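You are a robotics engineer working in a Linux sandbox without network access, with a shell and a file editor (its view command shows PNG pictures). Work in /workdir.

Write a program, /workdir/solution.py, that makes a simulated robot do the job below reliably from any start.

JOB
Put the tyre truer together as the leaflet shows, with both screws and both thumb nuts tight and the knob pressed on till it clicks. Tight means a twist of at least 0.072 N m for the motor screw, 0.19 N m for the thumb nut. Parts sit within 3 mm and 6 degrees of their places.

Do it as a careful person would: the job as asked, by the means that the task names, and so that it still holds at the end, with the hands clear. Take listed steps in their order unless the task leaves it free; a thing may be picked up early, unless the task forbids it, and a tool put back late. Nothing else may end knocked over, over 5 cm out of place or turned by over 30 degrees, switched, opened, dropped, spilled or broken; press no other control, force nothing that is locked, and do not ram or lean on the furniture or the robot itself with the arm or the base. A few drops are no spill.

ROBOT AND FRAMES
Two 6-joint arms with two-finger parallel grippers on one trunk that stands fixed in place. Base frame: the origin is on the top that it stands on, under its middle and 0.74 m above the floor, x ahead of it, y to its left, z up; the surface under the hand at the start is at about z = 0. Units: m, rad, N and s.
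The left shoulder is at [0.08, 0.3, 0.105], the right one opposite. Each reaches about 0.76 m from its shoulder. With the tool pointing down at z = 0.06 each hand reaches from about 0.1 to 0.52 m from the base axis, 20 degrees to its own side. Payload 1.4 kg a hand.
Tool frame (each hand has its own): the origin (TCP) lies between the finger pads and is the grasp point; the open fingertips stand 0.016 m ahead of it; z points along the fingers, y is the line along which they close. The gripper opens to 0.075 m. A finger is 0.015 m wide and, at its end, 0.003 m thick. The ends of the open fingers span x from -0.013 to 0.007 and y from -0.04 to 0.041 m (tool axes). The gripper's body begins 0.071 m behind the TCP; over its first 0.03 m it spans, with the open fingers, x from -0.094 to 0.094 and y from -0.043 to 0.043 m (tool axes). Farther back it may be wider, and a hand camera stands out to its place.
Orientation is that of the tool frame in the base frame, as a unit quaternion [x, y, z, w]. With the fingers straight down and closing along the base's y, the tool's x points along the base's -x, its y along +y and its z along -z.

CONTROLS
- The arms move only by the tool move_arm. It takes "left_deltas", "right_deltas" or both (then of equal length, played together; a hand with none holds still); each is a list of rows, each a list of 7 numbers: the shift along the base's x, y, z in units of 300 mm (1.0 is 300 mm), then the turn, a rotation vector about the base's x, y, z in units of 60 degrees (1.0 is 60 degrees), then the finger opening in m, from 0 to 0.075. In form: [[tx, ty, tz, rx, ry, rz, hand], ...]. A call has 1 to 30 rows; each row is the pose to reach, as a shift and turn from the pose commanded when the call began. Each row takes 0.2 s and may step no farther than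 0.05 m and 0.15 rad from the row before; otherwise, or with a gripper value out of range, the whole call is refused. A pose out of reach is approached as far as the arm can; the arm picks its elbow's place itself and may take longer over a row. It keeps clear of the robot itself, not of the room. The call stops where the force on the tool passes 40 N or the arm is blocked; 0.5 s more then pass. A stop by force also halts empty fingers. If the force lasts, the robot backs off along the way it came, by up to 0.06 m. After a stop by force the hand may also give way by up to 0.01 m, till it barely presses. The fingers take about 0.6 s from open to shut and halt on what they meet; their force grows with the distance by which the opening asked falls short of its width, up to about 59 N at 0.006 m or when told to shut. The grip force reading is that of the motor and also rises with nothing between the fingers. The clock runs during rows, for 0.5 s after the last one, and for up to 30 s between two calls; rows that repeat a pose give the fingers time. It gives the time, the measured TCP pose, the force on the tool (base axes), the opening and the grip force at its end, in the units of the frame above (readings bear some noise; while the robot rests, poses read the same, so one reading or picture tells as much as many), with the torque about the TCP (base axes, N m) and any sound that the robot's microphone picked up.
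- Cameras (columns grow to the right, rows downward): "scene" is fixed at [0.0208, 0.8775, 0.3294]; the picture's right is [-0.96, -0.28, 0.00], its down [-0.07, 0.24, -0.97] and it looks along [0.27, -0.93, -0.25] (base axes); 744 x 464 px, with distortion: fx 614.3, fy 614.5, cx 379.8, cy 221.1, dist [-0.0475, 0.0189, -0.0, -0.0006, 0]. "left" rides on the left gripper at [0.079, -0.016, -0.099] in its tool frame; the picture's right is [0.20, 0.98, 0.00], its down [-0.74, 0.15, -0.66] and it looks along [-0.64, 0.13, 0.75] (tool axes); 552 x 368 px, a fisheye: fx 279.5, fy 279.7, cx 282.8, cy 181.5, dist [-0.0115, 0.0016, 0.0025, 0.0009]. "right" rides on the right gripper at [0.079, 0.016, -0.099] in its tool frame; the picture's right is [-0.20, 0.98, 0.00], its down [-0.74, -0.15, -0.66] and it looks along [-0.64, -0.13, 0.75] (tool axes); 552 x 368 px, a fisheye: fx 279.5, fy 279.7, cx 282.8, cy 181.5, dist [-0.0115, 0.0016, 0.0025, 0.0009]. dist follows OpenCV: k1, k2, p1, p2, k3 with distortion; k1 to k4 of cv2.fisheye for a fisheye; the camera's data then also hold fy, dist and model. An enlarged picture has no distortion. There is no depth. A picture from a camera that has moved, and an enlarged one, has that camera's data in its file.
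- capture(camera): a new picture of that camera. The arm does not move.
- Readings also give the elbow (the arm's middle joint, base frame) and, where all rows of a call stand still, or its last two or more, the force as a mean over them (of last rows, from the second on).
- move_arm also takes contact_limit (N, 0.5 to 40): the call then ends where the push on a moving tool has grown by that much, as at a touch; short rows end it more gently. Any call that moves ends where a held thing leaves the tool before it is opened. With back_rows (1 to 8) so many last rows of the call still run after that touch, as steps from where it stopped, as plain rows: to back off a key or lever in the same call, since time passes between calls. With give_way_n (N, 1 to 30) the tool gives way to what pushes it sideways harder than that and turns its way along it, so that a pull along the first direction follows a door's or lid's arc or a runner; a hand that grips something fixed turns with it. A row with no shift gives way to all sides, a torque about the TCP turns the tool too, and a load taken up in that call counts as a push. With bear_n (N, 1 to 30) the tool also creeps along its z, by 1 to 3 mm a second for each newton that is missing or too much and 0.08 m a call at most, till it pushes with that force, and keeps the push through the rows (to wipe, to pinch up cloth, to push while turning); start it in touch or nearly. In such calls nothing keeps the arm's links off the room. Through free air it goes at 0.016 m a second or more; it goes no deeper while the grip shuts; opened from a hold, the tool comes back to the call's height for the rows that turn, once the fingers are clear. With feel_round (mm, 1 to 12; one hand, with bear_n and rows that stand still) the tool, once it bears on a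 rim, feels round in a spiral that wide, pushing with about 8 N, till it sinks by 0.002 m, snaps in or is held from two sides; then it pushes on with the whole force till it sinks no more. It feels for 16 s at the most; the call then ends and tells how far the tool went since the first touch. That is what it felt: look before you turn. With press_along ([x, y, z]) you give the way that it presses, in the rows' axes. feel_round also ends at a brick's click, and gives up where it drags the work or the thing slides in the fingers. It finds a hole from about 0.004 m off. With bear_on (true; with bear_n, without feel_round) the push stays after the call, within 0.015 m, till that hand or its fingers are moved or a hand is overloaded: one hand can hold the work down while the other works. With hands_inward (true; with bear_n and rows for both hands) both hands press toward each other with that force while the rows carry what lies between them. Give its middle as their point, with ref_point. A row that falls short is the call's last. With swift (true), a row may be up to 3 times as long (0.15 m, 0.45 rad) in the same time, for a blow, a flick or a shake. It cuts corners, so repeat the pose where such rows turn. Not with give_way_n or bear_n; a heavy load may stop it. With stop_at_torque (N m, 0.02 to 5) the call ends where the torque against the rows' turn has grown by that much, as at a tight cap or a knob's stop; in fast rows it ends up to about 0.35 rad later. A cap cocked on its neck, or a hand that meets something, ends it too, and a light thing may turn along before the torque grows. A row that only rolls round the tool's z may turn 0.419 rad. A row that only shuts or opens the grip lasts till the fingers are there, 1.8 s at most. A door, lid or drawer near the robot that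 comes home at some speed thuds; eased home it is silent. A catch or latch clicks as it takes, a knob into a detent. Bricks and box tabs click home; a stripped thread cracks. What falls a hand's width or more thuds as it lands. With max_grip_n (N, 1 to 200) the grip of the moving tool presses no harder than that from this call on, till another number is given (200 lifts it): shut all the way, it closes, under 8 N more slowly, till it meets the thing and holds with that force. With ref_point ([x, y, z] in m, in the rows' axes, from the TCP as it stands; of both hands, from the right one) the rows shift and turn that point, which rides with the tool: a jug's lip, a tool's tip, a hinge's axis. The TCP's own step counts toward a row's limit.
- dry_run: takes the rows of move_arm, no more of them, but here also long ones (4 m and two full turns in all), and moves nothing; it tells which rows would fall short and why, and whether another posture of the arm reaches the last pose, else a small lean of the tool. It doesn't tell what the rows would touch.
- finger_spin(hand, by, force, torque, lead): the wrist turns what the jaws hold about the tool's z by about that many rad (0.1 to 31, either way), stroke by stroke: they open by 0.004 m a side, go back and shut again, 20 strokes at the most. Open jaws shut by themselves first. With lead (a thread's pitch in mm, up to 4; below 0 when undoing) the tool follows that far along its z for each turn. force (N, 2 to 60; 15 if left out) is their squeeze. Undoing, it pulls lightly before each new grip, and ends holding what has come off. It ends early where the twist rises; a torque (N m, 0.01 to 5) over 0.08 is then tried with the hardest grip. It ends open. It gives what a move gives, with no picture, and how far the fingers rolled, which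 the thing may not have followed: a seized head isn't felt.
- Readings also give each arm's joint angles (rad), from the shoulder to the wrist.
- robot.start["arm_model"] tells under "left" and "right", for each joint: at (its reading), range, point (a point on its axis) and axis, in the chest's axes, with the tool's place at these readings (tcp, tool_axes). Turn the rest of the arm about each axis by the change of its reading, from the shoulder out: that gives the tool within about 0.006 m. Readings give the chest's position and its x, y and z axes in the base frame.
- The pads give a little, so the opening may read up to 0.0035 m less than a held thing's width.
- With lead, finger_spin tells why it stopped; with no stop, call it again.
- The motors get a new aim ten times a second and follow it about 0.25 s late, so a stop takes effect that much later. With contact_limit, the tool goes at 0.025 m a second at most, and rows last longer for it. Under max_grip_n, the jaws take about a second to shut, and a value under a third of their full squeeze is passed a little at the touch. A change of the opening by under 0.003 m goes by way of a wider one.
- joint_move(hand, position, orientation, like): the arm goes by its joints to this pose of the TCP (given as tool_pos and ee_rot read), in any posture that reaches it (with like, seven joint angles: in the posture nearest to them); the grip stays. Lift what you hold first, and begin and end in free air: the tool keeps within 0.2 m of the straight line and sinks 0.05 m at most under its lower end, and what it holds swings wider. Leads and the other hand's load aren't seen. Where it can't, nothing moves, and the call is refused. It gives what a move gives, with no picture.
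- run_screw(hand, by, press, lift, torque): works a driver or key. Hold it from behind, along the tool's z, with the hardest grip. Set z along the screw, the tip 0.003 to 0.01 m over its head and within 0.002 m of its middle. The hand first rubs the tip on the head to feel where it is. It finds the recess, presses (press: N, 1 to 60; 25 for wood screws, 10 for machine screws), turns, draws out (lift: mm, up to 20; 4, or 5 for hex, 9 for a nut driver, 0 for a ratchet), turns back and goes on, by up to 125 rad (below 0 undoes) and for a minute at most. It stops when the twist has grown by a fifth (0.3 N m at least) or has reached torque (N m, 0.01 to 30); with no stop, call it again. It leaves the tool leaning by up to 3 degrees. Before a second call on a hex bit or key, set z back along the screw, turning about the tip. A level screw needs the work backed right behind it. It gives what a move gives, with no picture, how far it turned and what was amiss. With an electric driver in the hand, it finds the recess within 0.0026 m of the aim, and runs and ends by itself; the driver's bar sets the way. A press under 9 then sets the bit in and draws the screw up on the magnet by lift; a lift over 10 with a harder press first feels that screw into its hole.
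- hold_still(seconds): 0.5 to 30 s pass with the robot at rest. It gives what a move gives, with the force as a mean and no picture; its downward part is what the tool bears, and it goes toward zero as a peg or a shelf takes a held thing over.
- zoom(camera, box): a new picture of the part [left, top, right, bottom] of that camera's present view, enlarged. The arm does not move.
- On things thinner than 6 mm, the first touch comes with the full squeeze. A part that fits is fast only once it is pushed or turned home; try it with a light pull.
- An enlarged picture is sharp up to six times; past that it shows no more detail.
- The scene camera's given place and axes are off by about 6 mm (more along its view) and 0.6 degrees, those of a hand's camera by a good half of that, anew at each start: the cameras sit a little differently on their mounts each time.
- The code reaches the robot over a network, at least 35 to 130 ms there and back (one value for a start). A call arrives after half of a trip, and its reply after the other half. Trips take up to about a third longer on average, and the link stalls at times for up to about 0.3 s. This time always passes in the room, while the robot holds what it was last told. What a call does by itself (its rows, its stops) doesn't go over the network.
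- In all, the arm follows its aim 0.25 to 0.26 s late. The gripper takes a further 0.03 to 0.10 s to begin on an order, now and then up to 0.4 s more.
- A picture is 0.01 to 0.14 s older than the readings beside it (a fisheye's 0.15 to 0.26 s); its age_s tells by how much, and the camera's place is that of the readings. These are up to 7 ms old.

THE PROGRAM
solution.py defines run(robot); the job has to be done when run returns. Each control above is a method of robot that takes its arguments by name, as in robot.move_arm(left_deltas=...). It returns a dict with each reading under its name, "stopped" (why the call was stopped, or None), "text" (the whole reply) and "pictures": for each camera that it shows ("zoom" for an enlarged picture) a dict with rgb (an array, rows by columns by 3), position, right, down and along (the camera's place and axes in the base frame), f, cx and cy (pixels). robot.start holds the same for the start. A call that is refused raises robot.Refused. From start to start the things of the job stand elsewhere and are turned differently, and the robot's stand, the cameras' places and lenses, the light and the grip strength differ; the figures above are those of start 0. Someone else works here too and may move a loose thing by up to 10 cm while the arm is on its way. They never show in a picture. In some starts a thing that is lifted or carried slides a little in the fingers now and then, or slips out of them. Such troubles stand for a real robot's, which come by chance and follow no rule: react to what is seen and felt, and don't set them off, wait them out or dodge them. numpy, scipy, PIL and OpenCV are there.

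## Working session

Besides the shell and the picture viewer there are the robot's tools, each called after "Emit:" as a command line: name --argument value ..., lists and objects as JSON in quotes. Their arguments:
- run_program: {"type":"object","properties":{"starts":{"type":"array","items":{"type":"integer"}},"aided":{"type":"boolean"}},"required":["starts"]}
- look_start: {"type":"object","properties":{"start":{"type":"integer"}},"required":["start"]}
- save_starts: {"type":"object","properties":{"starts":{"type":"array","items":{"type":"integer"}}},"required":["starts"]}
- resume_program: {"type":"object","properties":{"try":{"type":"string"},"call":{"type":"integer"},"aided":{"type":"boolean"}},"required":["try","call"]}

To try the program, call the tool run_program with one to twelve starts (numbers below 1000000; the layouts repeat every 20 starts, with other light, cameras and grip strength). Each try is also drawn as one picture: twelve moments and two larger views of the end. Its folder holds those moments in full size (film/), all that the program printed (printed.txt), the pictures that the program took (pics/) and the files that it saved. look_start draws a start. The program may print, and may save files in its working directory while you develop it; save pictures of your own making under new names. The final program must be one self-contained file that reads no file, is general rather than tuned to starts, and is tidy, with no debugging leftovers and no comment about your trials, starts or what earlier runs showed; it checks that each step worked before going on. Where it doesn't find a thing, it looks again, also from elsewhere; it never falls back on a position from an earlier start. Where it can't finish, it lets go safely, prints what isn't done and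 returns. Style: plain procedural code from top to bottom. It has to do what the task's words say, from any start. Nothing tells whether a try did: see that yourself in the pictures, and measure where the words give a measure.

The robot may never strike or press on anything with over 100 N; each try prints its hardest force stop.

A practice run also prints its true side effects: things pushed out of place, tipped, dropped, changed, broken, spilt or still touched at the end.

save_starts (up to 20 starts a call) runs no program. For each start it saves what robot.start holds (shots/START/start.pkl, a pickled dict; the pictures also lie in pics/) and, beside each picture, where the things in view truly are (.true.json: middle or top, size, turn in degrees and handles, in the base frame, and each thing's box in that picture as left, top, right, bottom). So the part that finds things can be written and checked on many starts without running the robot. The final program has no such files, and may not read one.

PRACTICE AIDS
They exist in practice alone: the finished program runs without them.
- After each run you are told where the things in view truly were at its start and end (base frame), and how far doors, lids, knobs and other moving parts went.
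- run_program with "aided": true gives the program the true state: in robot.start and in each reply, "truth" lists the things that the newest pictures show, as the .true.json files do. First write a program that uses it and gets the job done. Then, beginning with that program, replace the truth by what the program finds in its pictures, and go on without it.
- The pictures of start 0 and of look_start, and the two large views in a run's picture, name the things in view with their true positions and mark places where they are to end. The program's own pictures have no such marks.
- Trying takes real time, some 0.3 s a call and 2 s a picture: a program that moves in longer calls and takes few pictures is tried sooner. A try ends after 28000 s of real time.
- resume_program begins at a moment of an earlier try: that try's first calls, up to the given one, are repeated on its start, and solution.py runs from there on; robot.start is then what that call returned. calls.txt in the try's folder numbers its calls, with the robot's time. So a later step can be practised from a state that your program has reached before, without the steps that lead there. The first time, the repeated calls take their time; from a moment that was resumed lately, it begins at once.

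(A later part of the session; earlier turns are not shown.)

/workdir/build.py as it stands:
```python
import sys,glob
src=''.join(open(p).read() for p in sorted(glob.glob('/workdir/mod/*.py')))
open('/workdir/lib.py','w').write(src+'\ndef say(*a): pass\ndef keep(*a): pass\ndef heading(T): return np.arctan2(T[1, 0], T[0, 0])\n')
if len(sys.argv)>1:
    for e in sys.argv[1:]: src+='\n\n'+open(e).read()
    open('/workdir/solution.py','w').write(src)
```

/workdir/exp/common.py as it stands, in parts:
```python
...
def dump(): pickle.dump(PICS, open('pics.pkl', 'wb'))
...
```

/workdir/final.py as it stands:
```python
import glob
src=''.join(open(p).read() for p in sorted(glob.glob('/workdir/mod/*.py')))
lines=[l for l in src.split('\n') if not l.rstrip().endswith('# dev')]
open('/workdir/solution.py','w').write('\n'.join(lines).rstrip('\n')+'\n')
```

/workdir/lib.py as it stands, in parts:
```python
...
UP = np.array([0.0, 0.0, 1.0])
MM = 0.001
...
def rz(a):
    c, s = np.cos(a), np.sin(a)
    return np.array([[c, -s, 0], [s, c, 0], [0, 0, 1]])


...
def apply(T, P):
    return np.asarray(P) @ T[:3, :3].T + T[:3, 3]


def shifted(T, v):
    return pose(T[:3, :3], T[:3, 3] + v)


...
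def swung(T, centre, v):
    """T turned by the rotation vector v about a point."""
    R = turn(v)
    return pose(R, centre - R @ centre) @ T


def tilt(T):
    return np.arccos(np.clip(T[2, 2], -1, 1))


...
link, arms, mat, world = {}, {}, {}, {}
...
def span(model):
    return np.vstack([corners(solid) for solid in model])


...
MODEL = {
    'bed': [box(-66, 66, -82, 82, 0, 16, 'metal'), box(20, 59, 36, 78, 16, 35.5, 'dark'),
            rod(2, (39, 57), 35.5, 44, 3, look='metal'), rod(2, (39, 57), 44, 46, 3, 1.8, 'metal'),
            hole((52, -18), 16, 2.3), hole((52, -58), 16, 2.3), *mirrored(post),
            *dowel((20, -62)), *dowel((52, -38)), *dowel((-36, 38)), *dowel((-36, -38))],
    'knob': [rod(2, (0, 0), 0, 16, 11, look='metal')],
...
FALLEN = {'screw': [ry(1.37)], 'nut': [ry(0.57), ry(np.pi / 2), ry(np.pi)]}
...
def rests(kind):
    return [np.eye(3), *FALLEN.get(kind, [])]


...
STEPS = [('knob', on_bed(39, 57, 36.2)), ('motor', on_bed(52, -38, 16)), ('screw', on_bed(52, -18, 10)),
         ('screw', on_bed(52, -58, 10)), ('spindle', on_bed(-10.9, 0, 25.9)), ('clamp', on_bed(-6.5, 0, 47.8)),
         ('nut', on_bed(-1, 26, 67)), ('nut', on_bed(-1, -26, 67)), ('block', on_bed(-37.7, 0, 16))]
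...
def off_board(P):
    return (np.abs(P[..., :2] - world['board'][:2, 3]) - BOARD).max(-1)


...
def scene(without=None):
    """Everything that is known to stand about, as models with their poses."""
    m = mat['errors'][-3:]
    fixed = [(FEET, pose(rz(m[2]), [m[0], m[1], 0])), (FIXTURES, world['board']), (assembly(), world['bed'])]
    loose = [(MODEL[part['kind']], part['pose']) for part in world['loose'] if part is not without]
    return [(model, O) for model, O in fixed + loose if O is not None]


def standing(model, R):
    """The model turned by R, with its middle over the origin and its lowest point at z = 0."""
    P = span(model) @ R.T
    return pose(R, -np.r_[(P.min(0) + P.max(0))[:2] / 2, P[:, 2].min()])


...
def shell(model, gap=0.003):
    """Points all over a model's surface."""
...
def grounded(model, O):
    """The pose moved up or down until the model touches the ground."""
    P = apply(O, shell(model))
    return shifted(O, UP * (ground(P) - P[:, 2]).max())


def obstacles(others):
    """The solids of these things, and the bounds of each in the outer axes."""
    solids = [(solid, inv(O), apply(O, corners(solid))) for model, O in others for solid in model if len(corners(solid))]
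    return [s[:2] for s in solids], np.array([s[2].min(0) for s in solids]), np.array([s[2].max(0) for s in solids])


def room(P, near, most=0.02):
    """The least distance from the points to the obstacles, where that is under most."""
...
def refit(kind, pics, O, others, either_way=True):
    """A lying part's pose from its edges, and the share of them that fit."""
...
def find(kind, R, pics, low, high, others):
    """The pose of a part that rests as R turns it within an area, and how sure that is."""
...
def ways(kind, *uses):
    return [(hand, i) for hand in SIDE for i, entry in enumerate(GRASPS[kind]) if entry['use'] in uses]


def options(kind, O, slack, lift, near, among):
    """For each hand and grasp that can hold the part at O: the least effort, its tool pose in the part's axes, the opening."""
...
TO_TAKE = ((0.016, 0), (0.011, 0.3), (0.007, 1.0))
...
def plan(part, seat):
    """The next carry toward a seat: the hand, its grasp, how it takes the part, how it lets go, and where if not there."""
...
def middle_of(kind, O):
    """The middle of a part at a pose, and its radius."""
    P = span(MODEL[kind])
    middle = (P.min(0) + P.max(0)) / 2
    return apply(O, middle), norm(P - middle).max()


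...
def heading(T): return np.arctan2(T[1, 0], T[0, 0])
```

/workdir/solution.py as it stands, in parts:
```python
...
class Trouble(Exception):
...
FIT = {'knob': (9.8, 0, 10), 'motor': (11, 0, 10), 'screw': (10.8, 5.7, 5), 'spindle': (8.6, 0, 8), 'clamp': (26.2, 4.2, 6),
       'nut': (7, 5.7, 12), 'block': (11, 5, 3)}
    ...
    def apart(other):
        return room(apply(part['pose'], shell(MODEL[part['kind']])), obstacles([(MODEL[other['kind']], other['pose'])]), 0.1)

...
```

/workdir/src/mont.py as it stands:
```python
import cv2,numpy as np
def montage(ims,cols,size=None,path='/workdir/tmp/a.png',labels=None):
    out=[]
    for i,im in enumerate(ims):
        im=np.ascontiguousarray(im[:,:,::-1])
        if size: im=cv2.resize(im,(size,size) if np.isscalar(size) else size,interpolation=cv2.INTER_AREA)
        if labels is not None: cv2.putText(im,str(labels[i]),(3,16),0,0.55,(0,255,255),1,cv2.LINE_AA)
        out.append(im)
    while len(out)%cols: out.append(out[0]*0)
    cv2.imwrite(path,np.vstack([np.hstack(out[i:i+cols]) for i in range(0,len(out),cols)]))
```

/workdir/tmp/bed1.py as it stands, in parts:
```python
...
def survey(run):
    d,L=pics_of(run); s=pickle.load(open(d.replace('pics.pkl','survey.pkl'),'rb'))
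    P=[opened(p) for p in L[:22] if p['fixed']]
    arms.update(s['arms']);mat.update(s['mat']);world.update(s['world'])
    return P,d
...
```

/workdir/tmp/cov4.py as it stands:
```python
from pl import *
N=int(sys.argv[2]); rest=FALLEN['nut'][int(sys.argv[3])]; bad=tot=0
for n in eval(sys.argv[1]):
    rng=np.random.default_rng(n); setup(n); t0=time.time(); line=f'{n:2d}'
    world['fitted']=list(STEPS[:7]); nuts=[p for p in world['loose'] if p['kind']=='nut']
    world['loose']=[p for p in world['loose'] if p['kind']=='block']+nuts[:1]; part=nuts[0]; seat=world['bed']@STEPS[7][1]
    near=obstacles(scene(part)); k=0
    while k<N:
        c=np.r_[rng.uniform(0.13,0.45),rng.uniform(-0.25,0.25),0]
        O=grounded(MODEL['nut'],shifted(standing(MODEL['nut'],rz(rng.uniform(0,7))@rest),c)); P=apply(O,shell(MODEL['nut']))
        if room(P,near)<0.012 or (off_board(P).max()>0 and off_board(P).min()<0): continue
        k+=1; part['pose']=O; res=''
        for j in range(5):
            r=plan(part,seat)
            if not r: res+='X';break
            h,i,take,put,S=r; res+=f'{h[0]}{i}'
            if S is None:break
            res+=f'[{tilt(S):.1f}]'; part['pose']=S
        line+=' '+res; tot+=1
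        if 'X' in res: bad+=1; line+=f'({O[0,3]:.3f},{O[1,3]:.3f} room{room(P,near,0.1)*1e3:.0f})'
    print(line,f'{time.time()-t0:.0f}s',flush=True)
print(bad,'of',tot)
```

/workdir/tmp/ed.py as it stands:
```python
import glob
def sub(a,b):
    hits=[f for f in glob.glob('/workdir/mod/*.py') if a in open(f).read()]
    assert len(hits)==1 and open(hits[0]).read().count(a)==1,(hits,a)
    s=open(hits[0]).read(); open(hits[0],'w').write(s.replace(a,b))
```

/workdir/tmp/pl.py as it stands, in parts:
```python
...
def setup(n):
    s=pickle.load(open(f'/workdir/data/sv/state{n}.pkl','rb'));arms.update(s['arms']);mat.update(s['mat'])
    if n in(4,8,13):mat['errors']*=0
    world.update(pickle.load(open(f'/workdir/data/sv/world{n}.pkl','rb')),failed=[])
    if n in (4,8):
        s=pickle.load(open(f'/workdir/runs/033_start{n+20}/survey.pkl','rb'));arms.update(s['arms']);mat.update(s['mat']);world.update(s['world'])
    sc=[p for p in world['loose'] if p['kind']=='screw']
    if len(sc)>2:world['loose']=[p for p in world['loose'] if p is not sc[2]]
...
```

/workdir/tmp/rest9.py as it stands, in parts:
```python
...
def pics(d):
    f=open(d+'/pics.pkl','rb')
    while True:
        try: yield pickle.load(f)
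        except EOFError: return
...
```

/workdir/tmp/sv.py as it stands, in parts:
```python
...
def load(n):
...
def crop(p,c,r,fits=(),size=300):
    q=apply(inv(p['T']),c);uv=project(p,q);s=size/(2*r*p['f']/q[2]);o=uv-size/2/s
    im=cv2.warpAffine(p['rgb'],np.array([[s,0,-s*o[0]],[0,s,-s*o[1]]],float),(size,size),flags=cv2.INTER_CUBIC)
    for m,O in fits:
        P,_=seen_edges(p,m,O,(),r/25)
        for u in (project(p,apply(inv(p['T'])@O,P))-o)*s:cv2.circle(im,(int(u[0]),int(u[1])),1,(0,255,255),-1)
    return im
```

```bash
cd /workdir/tmp; ls -la ../runs/050_start113/pics.pkl ../runs/049_start113/pics.pkl; cat > rest10.py <<'E'
from sv import *
import glob,os
s=pickle.load(open('/workdir/runs/050_start113/survey.pkl','rb'));arms.update(s['arms']);mat.update(s['mat'])
def pics(d):
    f=open(d+'/pics.pkl','rb')
    while True:
        try: yield pickle.load(f)
        except EOFError: return
ims=[]
for q in pics('/workdir/runs/050_start113'):
    if q['tag']!='look': continue
    q['rgb']=cv2.imdecode(q['png'],1); world.update(pickle.loads(q['world'])); arms[q['hand']]['mount']=q['mount']; O=q['fits'][0][1]
    part=next(p for p in world['loose'] if p['kind']=='nut'); others=scene(part); old=part['pose']; mid=middle_of('nut',old)[0][:2]
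    best=refit('nut',[q],old,others,True); sh=best[1]; r=[]
    for R in rests('nut'):
        g=find('nut',R,[q],mid-.012,mid+.012,others)[0]
        f=(None,0) if g is None else refit('nut',[q],g,others); r.append(f[1])
        if f[1]>best[1]+.08: best=f
    print(q['n'],f't{tilt(old):.1f} {sh:.2f}: '+' '.join(f'{x:.2f}' for x in r),f'-> t{tilt(best[0]):.1f}',flush=True)
    im=crop(q,middle_of('nut',best[0])[0],.02,[(MODEL['nut'],best[0])],250); cv2.putText(im,f"{q['n']} {best[1]:.2f}",(3,18),0,.6,(255,255,255),2); ims.append(im)
while len(ims)%6: ims.append(ims[0]*0)
cv2.imwrite('a.png',np.vstack([np.hstack(ims[i:i+6]) for i in range(0,len(ims),6)])[...,::-1])
E
python rest10.py
```

```text
-rw-r--r-- 1 agent agent 13953815 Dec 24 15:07 ../runs/049_start113/pics.pkl
-rw-r--r-- 1 agent agent 57569107 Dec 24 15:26 ../runs/050_start113/pics.pkl
22 t1.6 0.92: 0.39 0.41 0.92 0.41 -> t1.6
23 t1.6 0.91: 0.35 0.34 0.91 0.27 -> t1.6
24 t1.6 0.89: 0.25 0.38 0.88 0.33 -> t1.6
49 t0.0 0.48: 0.50 0.25 0.29 0.70 -> t3.1
50 t3.1 0.67: 0.00 0.00 0.00 0.00 -> t3.1
51 t3.1 0.91: 0.00 0.00 0.00 0.00 -> t3.1
52 t3.1 0.93: 0.00 0.00 0.00 0.00 -> t3.1
53 t3.1 0.92: 0.00 0.00 0.00 0.00 -> t3.1
56 t1.8 0.44: 0.34 0.29 0.77 0.32 -> t1.6
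57 t1.6 0.57: 0.35 0.35 0.77 0.33 -> t1.6
58 t1.6 0.93: 0.33 0.39 0.92 0.35 -> t1.6
59 t1.6 0.90: 0.37 0.26 0.89 0.39 -> t1.6
60 t1.6 0.91: 0.32 0.36 0.91 0.40 -> t1.6
61 t1.6 0.90: 0.30 0.43 0.90 0.39 -> t1.6
64 t0.6 0.47: 0.79 0.44 0.29 0.34 -> t0.0
65 t0.0 0.69: 0.62 0.32 0.28 0.37 -> t0.0
66 t0.0 0.71: 0.70 0.32 0.28 0.33 -> t0.0
69 t0.0 0.54: 0.56 0.41 0.27 0.42 -> t0.0
70 t0.0 0.59: 0.61 0.35 0.27 0.39 -> t0.0
71 t0.0 0.68: 0.66 0.40 0.29 0.38 -> t0.0
96 t1.6 0.97: 0.37 0.33 0.97 0.41 -> t1.6
97 t1.6 0.96: 0.44 0.51 0.96 0.42 -> t1.6
122 t0.0 0.43: 0.50 0.50 0.35 0.77 -> t3.1
123 t3.1 0.93: 0.00 0.00 0.00 0.00 -> t3.1
124 t3.1 0.89: 0.00 0.00 0.00 0.00 -> t3.1
127 t1.8 0.41: 0.41 0.34 1.00 0.31 -> t1.6
128 t1.6 1.00: 0.38 0.35 1.00 0.34 -> t1.6
129 t1.6 0.96: 0.45 0.41 0.98 0.42 -> t1.6
132 t0.6 0.31: 0.66 0.29 0.35 0.39 -> t0.0
133 t0.0 0.76: 0.76 0.45 0.36 0.32 -> t0.0
134 t0.0 0.82: 0.79 0.47 0.37 0.27 -> t0.0
135 t0.0 0.79: 0.83 0.41 0.34 0.31 -> t0.0
```

View /workdir/tmp/a.png

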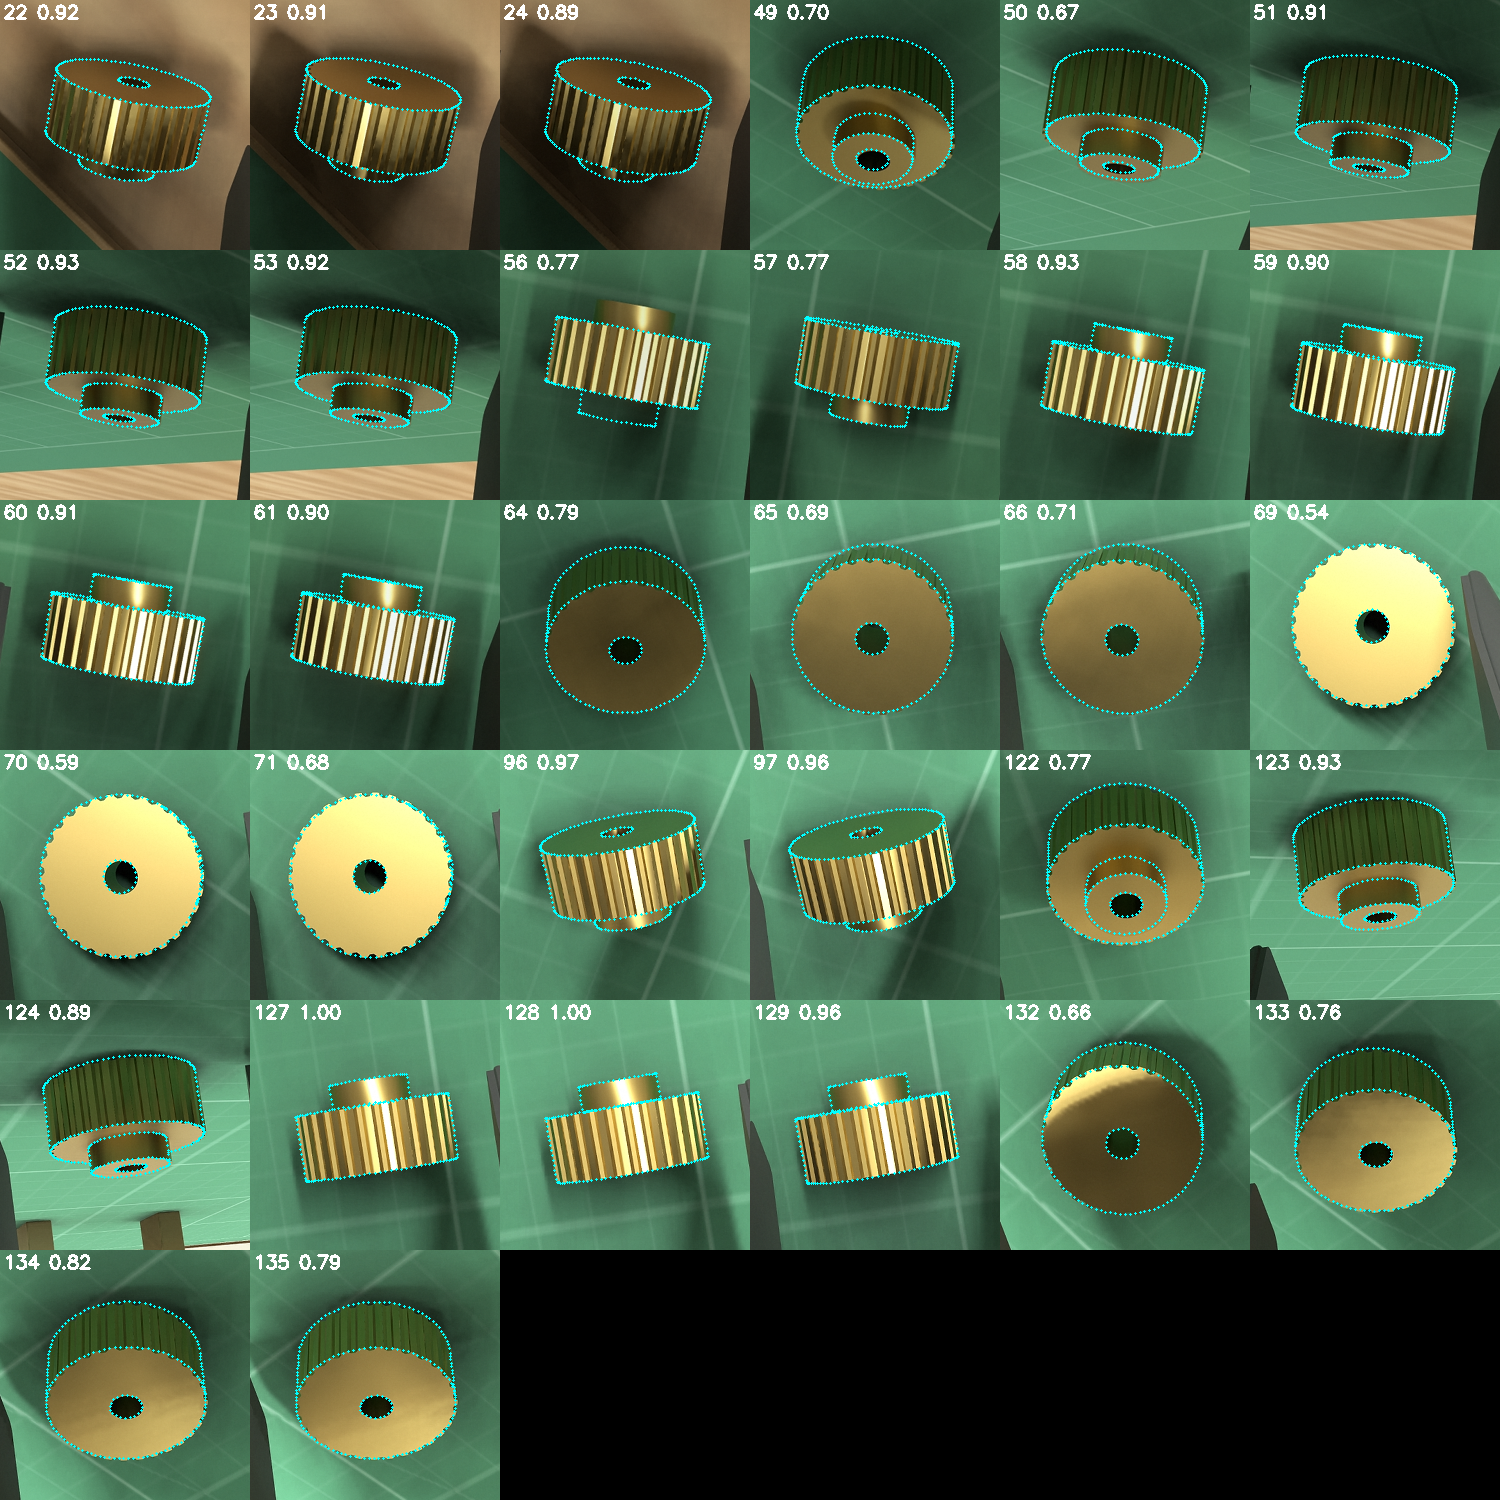

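```bash
cd /workdir/tmp; cat > e72.py <<'E'
from ed import sub
sub("""    starts = [O, swung(O, apply(O, span(model).mean(0)), UP * np.pi)][:1 + (kind == 'clamp' and either_way)]
""","""    starts = [O, swung(O, apply(O, UP * REVERSIBLE[kind]), UP * np.pi)] if either_way and kind in REVERSIBLE else [O]
""")
sub("""BOARD = np.array([0.165, 0.43])
""","""# Parts that look much the same when they are turned half round a point at this height on their axis.
REVERSIBLE = {'clamp': 9.2 * MM, 'nut': 9.1 * MM}
BOARD = np.array([0.165, 0.43])
""")
E
python e72.py; cd ..; python build.py; cd tmp; python rest10.py | awk '$1==56||$1==57||$1==49||$1==64||$1==69||$1==127'; cat > cov5.py <<'E'
from pl import *
N=int(sys.argv[2]); out=[]
for n in eval(sys.argv[1]):
    rng=np.random.default_rng(n+100); setup(n); t0=time.time(); line=f'{n:2d}'; kind='screw'
    for kind,at in STEPS[:4]:
        mine=[p for p in world['loose'] if p['kind']==kind]
        if not mine: world['fitted'].append((kind,at)); continue
        part=mine[0];seat=world['bed']@at;home=part['pose']; loose=list(world['loose'])
        if kind=='screw':
            near=obstacles(scene(part)); k=0
            while k<N:
                d=rng.uniform(0.02,0.1)*rz(rng.uniform(0,7))[:,0]; R=rz(rng.uniform(0,2*np.pi))@FALLEN['screw'][0]
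                O=grounded(MODEL[kind],shifted(standing(MODEL[kind],R),(home[:3,3]+d)*[1,1,0])); P=apply(O,shell(MODEL[kind]))
                if room(P,near)<0.001 or P[:,0].max()>world['board'][0,3]+0.16 or (off_board(P).max()>0 and off_board(P).min()<0): continue
                k+=1; part['pose']=O; res=''; world['loose']=list(loose)
                for j in range(7):
                    r=plan(part,seat)
                    if not r:
                        ap=lambda o: room(P,obstacles([(MODEL[o['kind']],o['pose'])]),0.1)
                        c=[o for o in sorted(world['loose'],key=ap) if o is not part and ap(o)<0.06 and options(o['kind'],o['pose'],TO_TAKE,0.025,obstacles(scene(o)),ways(o['kind'],'fit','shift'))]
                        if not c: res+='X';break
                        res+=f'<{c[0]["kind"]}>'; world['loose']=[o for o in world['loose'] if o is not c[0]]; continue
                    h,i,take,put,S=r; res+=f'{h[0]}{i}'
                    if S is None:break
                    part['pose']=S
                out.append((n,kind,len(world['fitted']),O,res)); line+=' '+res
                if 'X' in res:
                    fixed=obstacles(scene(part)[:3])
                    line+=f'({O[0,3]:.3f},{O[1,3]:.3f},{np.degrees(heading(O)):.0f} '+' '.join(f'{room(P,obstacles([s]),0.2)*1e3:.0f}' for s in scene(part)[:3])+f' edge{off_board(P).mean()*1e3:.0f})'
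        world['loose']=[p for p in loose if p is not part]
        world['fitted'].append((kind,at))
    print(line,f'{time.time()-t0:.0f}s',flush=True)
print(sum('X' in o[-1] for o in out),'of',len(out))
pickle.dump(out,open(f'cov_{sys.argv[3]}.pkl','wb'))
E
(timeout 560 python cov5.py 'range(0,10)' 6 a > c1.txt 2>&1 &) ; timeout 560 python cov5.py 'range(10,20)' 6 b > c2.txt 2>&1; sleep 10; cat c1.txt c2.txt
```

```text
49 t0.0 0.48: 0.50 0.25 0.30 0.70 -> t3.1
56 t1.8 0.44: 0.34 0.29 0.96 0.32 -> t1.6
57 t1.6 0.78: 0.35 0.35 0.77 0.32 -> t1.6
64 t0.6 0.47: 0.79 0.44 0.29 0.34 -> t0.0
69 t0.0 0.54: 0.57 0.41 0.27 0.42 -> t0.0
127 t1.8 0.41: 0.41 0.34 1.00 0.31 -> t1.6
Still running in the background as job /tmp/bash_jobs.1000/464ce63e5d6a (pid 5571).
```

```bash
cd /workdir/tmp; cat c1.txt c2.txt
```

```text
 0 l10l1 l10l1 l8l1 l10l1 l10l1 l8l1 l10l0 l11r10l0 l10l0 l10l0 l14r10l0 l12l10l0 52s
 1 l8r0 l17l10r0 l8r0 l8r0 X(0.313,0.262,-38 187 12 200 edge-99) l18l10r0 r10r0 r11r8r0 r12r10r0 r7r0 r8r0 r8r0 89s
 2 l14r10r4 l13r10r4 l14r10r4 l14r10r4 l13r10r4 l12r10r4 r11r10r0 l10r0 r17r10r0 r12r10r0 r11r8r0 r10r0 92s
 3 l14r10r4 l11r10r4 X(0.368,0.078,-108 200 62 6 edge-162) l17l10r4 l12r10r4 l11r10r4 <nut>X(0.495,0.045,71 200 29 56 edge-30) l12r10r0 l10r0 l10r0 l10r0 l11r10r0 71s
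 4 l10r2 r10r2 l12l8r2 l10r2 X(0.203,0.084,96 129 89 166 edge7) r12r10r2 <nut>r11l10r0 l10r0 r10r0 r10r0 l12l10r0 l10r0 55s
 5 l11r10l2 l8l2 l18l10l2 l10l2 l7l2 l12r8l2 l12r8l0 r10l0 r10l0 l10l0 l11r10l0 l10l0 79s
 6 l10r2 l11r10r2 l13r10r2 l14l8r2 l11r10r2 l12r10r2 l10r0 l14r10r0 l11r10r0 r10r0 l11r10r0 r7r0 77s
 7 l12l10l1 l11l7l1 l8l1 l7l1 l8l1 X(0.404,0.285,-42 200 3 186 edge-113) X(0.169,0.232,-153 50 112 193 edge30) X(0.140,0.196,52 35 124 189 edge48) X(0.165,0.225,-146 46 114 191 edge34) l10r0 X(0.140,0.195,159 21 135 193 edge60) X(0.173,0.257,-119 57 116 200 edge24) 42s
10 X(0.306,0.279,-45 188 2 169 edge-161) l8l0 l10l0 l10l0 r10r0 l8l0 r10r0 r10r0 r12r10r0 r12r10r0 r11r10r0 r14r10r0 63s
11 l10l2 l11r8l2 l8l2 l8l2 l10l2 l10l2 l10l0 r10l0 r17r7l0 r11r10l0 r10l0 l10l0 66s
12 l7r4 l10r4 l7r4 l11r10r4 l12r10r4 l12r10r4 l11r10r0 l10r0 l10r0 l10r0 l10r0 l11r10r0 68s
13 l11l8r0 l11l8r0 l11l8r0 l11l8r0 l11l8r0 l9r0 r10r0 l10r0 l7r0 l9r0 l11l8r0 X(0.141,0.082,83 84 84 134 edge6) 73s
14 l10l2 l14l8l2 l11r10l2 l12l10l2 l10l2 l8l2 l10r0 l12l10r0 l9r0 r8r0 l8r0 r12r8r0 81s
15 l10r0 l16l7r0 X(0.149,0.253,78 47 159 200 edge49) l8r0 l12l10r0 l10r0 r11l10r0 r11l10r0 r8r0 r11l10r0 r10r0 r10r0 67s
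16 X(0.336,0.233,-15 200 18 200 edge-118) l7r0 l10r0 l7r0 l17l7r0 l8r0 r13r7r0 r18r8r0 r12r7r0 r13r7r0 r12r7r0 r16r8r0 90s
```

```bash
cd /workdir; pkill -f cov5.py; python final.py; diff tmp/final_046.py solution.py; awk 'length>130' solution.py | wc -l; python -m pyflakes solution.py 2>&1 | head; grep -n "vague" solution.py
```

```text
249,250c249,250
< def hole(at, z, r):
<     return dict(kind='hole', c=np.array([*at, z]) * MM, r=r * MM, look='')
---
> def hole(at, z, r, facing=1):
>     return dict(kind='hole', c=np.array([*at, z]) * MM, r=r * MM, facing=facing, look='')
344c344
<     elif solid['kind'] == 'hole' and eye[2] > solid['c'][2]:
---
>     elif solid['kind'] == 'hole' and (eye[2] - solid['c'][2]) * solid['facing'] > 0:
768c768,769
<     'nut': [rod(2, (0, 0), 0, 4, 6, look='vague'), rod(2, (0, 0), 4, 14.2, 12.3, look='brass'), hole((0, 0), 14.2, 2.5)],
---
>     'nut': [rod(2, (0, 0), 0, 4, 6.25, look='brass'), rod(2, (0, 0), 4, 14.2, 12.3, look='brass'),
>             hole((0, 0), 14.2, 2.5), hole((0, 0), 0, 2.5, -1)],
774,775c775,778
< # How a part lies when it has fallen over.
< FALLEN = {'screw': ry(1.37), 'nut': ry(0.56)}
---
> # The ways in which a part may lie when it has fallen over, from the nearest to upright on.
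> FALLEN = {'screw': [ry(1.37)], 'nut': [ry(0.57), ry(np.pi / 2), ry(np.pi)]}
> # Parts that look much the same when they are turned half round a point at this height on their axis.
> REVERSIBLE = {'clamp': 9.2 * MM, 'nut': 9.1 * MM}
788c791
<     return [np.eye(3), FALLEN[kind]] if kind in FALLEN else [np.eye(3)]
---
>     return [np.eye(3), *FALLEN.get(kind, [])]
1047c1050
<     starts = [O, swung(O, apply(O, span(model).mean(0)), UP * np.pi)][:1 + (kind == 'clamp' and either_way)]
---
>     starts = [O, swung(O, apply(O, UP * REVERSIBLE[kind]), UP * np.pi)] if either_way and kind in REVERSIBLE else [O]
1090c1093,1094
<     G = pose(FALLEN['screw'].T) @ pinch(FALLEN['screw'] @ [0, 0, 7.5], yaw, 0, 1.7)
---
>     R = FALLEN['screw'][0]
>     G = pose(R.T) @ pinch(R @ [0, 0, 7.5], yaw, 0, 1.7)
1108c1112,1115
<     + [grasp(24.6, (0, 0, 10), 3, ALL_ROUND, [lean], 0, 0, 'raise') for lean in (0.75, 0.45, -0.45, -0.6)],
---
>     + [grasp(24.6, (0, 0, 10), 3, ALL_ROUND, [lean], 0, 0, 'raise') for lean in (0.75, 0.45, -0.45, -0.6)]
>     + [grasp(24.6, (0, 0, 9), 3, ALL_ROUND, [lean], 0, 0, 'raise') for lean in (1, 1.2, -1, -1.2)]
>     + [grasp(24.6, (0, 0, 9), 3, ALL_ROUND, [lean], 0, 0, 'shift') for lean in (1.57, 1.9, -1.57, -1.9)]
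>     + [grasp(24.6, (0, 0, 7), 1.5, ALL_ROUND, [lean], 0, 0, 'shift') for lean in (2.6, -2.45)],
1190a1198
> # How much wider than the part the jaws may stand to take it, and the cost of that.
1191a1200,1201
> # Tilts at which a fallen part may be put down when no hand can stand it up in one go.
> HALFWAY = {'screw': (1.37,), 'nut': (0.57, np.pi / 2, 1.82)}
1241,1246c1251,1255
<     if best[0] == np.inf and kind in FALLEN and tilt(O) > 1:
<         takes = options(kind, O, TO_TAKE, 0.014, near, ways(kind, 'shift'))
<         if takes:
<             best = by_way_of_mat(kind, FALLEN[kind], takes, dict.fromkeys(ways(kind, 'raise'), (0.5,)), near)
<     if best[0] == np.inf:
<         raise Trouble(f'no hand can bring the {kind} to its place')
---
>     if best[0] == np.inf and tilt(O) > 1:
>         takes = options(kind, O, TO_TAKE, 0.014, near, ways(kind, 'raise', 'shift'))
>         for angle in HALFWAY.get(kind, ()):
>             if takes and best[0] == np.inf and tilt(O) - angle < 1.4:
>                 best = by_way_of_mat(kind, ry(angle), takes, dict.fromkeys(ways(kind, 'raise'), (0.5,)), near)
1472c1481
<             O, sure = max((find(kind, R, pics, *work_area(), scene()) for R in rests(kind)[:1 + fallen]),
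---
>             O, sure = max((find(kind, R, pics, *work_area(), scene()) for R in rests(kind)[:1 + 2 * fallen]),
1804a1814,1831
> def make_room(part):
>     """Move the nearest loose part away from one that no hand can get at."""
>     def apart(other):
>         return room(apply(part['pose'], shell(MODEL[part['kind']])), obstacles([(MODEL[other['kind']], other['pose'])]), 0.1)
> 
>     for other in sorted((other for other in world['loose'] if other is not part and apart(other) < 0.06), key=apart):
>         kind = other['kind']
>         takes = options(kind, other['pose'], TO_TAKE, 0.025, obstacles(scene(other)), ways(kind, 'fit', 'shift'))
>         if takes:
>             (hand, i), (_, G, opening) = min(takes.items(), key=lambda item: item[1][0])
>             world['choice'] = kind, hand, i
>             if take(hand, other, GRASPS[kind][i]['width'], G, opening):
>                 put_aside(hand)
>             world['choice'] = None
>             return
>     raise Trouble(f"no hand can bring the {part['kind']} to its place")
> 
> 
1807,1808c1834,1837
<     kind = part['kind']
<     hand, i, (_, G, opening), (_, H, _), stage = plan(part, world['bed'] @ at)
---
>     kind, route = part['kind'], plan(part, world['bed'] @ at)
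>     if not route:
>         return make_room(part)
>     hand, i, (_, G, opening), (_, H, _), stage = route
0
python3.13: No module named pyflakes
401:    parts = [outline(s, apply(inv(O), eye), gap) for s in model if s['look'] != 'vague']
761:    'screw': [rod(2, (0, 0), 0, 1, 1.5, 2.5, 'vague'), rod(2, (0, 0), 1, 10.8, 2.55, look='metal'),
```

```bash
cd /workdir/tmp; cat > e73.py <<'E'
from ed import sub
sub('''    """The next carry toward a seat: the hand, its grasp, how it takes the part, how it lets go, and where if not there."""
    kind, O, near = part['kind'], part['pose'], obstacles(scene(part))
    mouth, release, slack = np.array(FIT[kind]) * MM
    takes = options(kind, O, TO_TAKE, 0.025, near, ways(kind, 'fit', *['raise'] * int(tilt(O) > 0.3)))
''','''    """The next carry toward a seat, if any: the hand, its grasp, how it takes the part and lets go, and where if not there."""
    kind, O, near = part['kind'], part['pose'], obstacles(scene(part))
    (mouth, release, slack), fallen = np.array(FIT[kind]) * MM, tilt(O) > 0.3
    takes = options(kind, O, TO_TAKE, 0.025, near, ways(kind, 'fit', 'raise') if fallen else ways(kind, 'fit'))
''')
sub("if best[0] == np.inf and tilt(O) > 1:","if best[0] == np.inf and fallen:")
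sub("for R in rests(kind)[:1 + 2 * fallen]),","for R in rests(kind)[:3 if fallen else 1]),")
sub('''    """Add to the world what the pictures show of the things that are not known yet; True once all are."""
''','''    """Add to the world what the pictures show of the things that are not known yet; True once all are.

    From afar a nut that lies upside down passes for an upright one; the close-up before it is taken tells them apart.
    """
''')
E
python e73.py; cd ..; python build.py; python final.py; awk 'length>130' solution.py | wc -l; python -c "import ast;ast.parse(open('solution.py').read())"; rm -rf mod_v9; cp -r mod mod_v9; cp solution.py tmp/final_051.py; cd tmp; timeout 200 python cov4.py '[8,13]' 4 0
```

```text
0
 8 l4 l4 l4 r3 5s
13 l5 r1 r3 r6 4s
0 of 8
```

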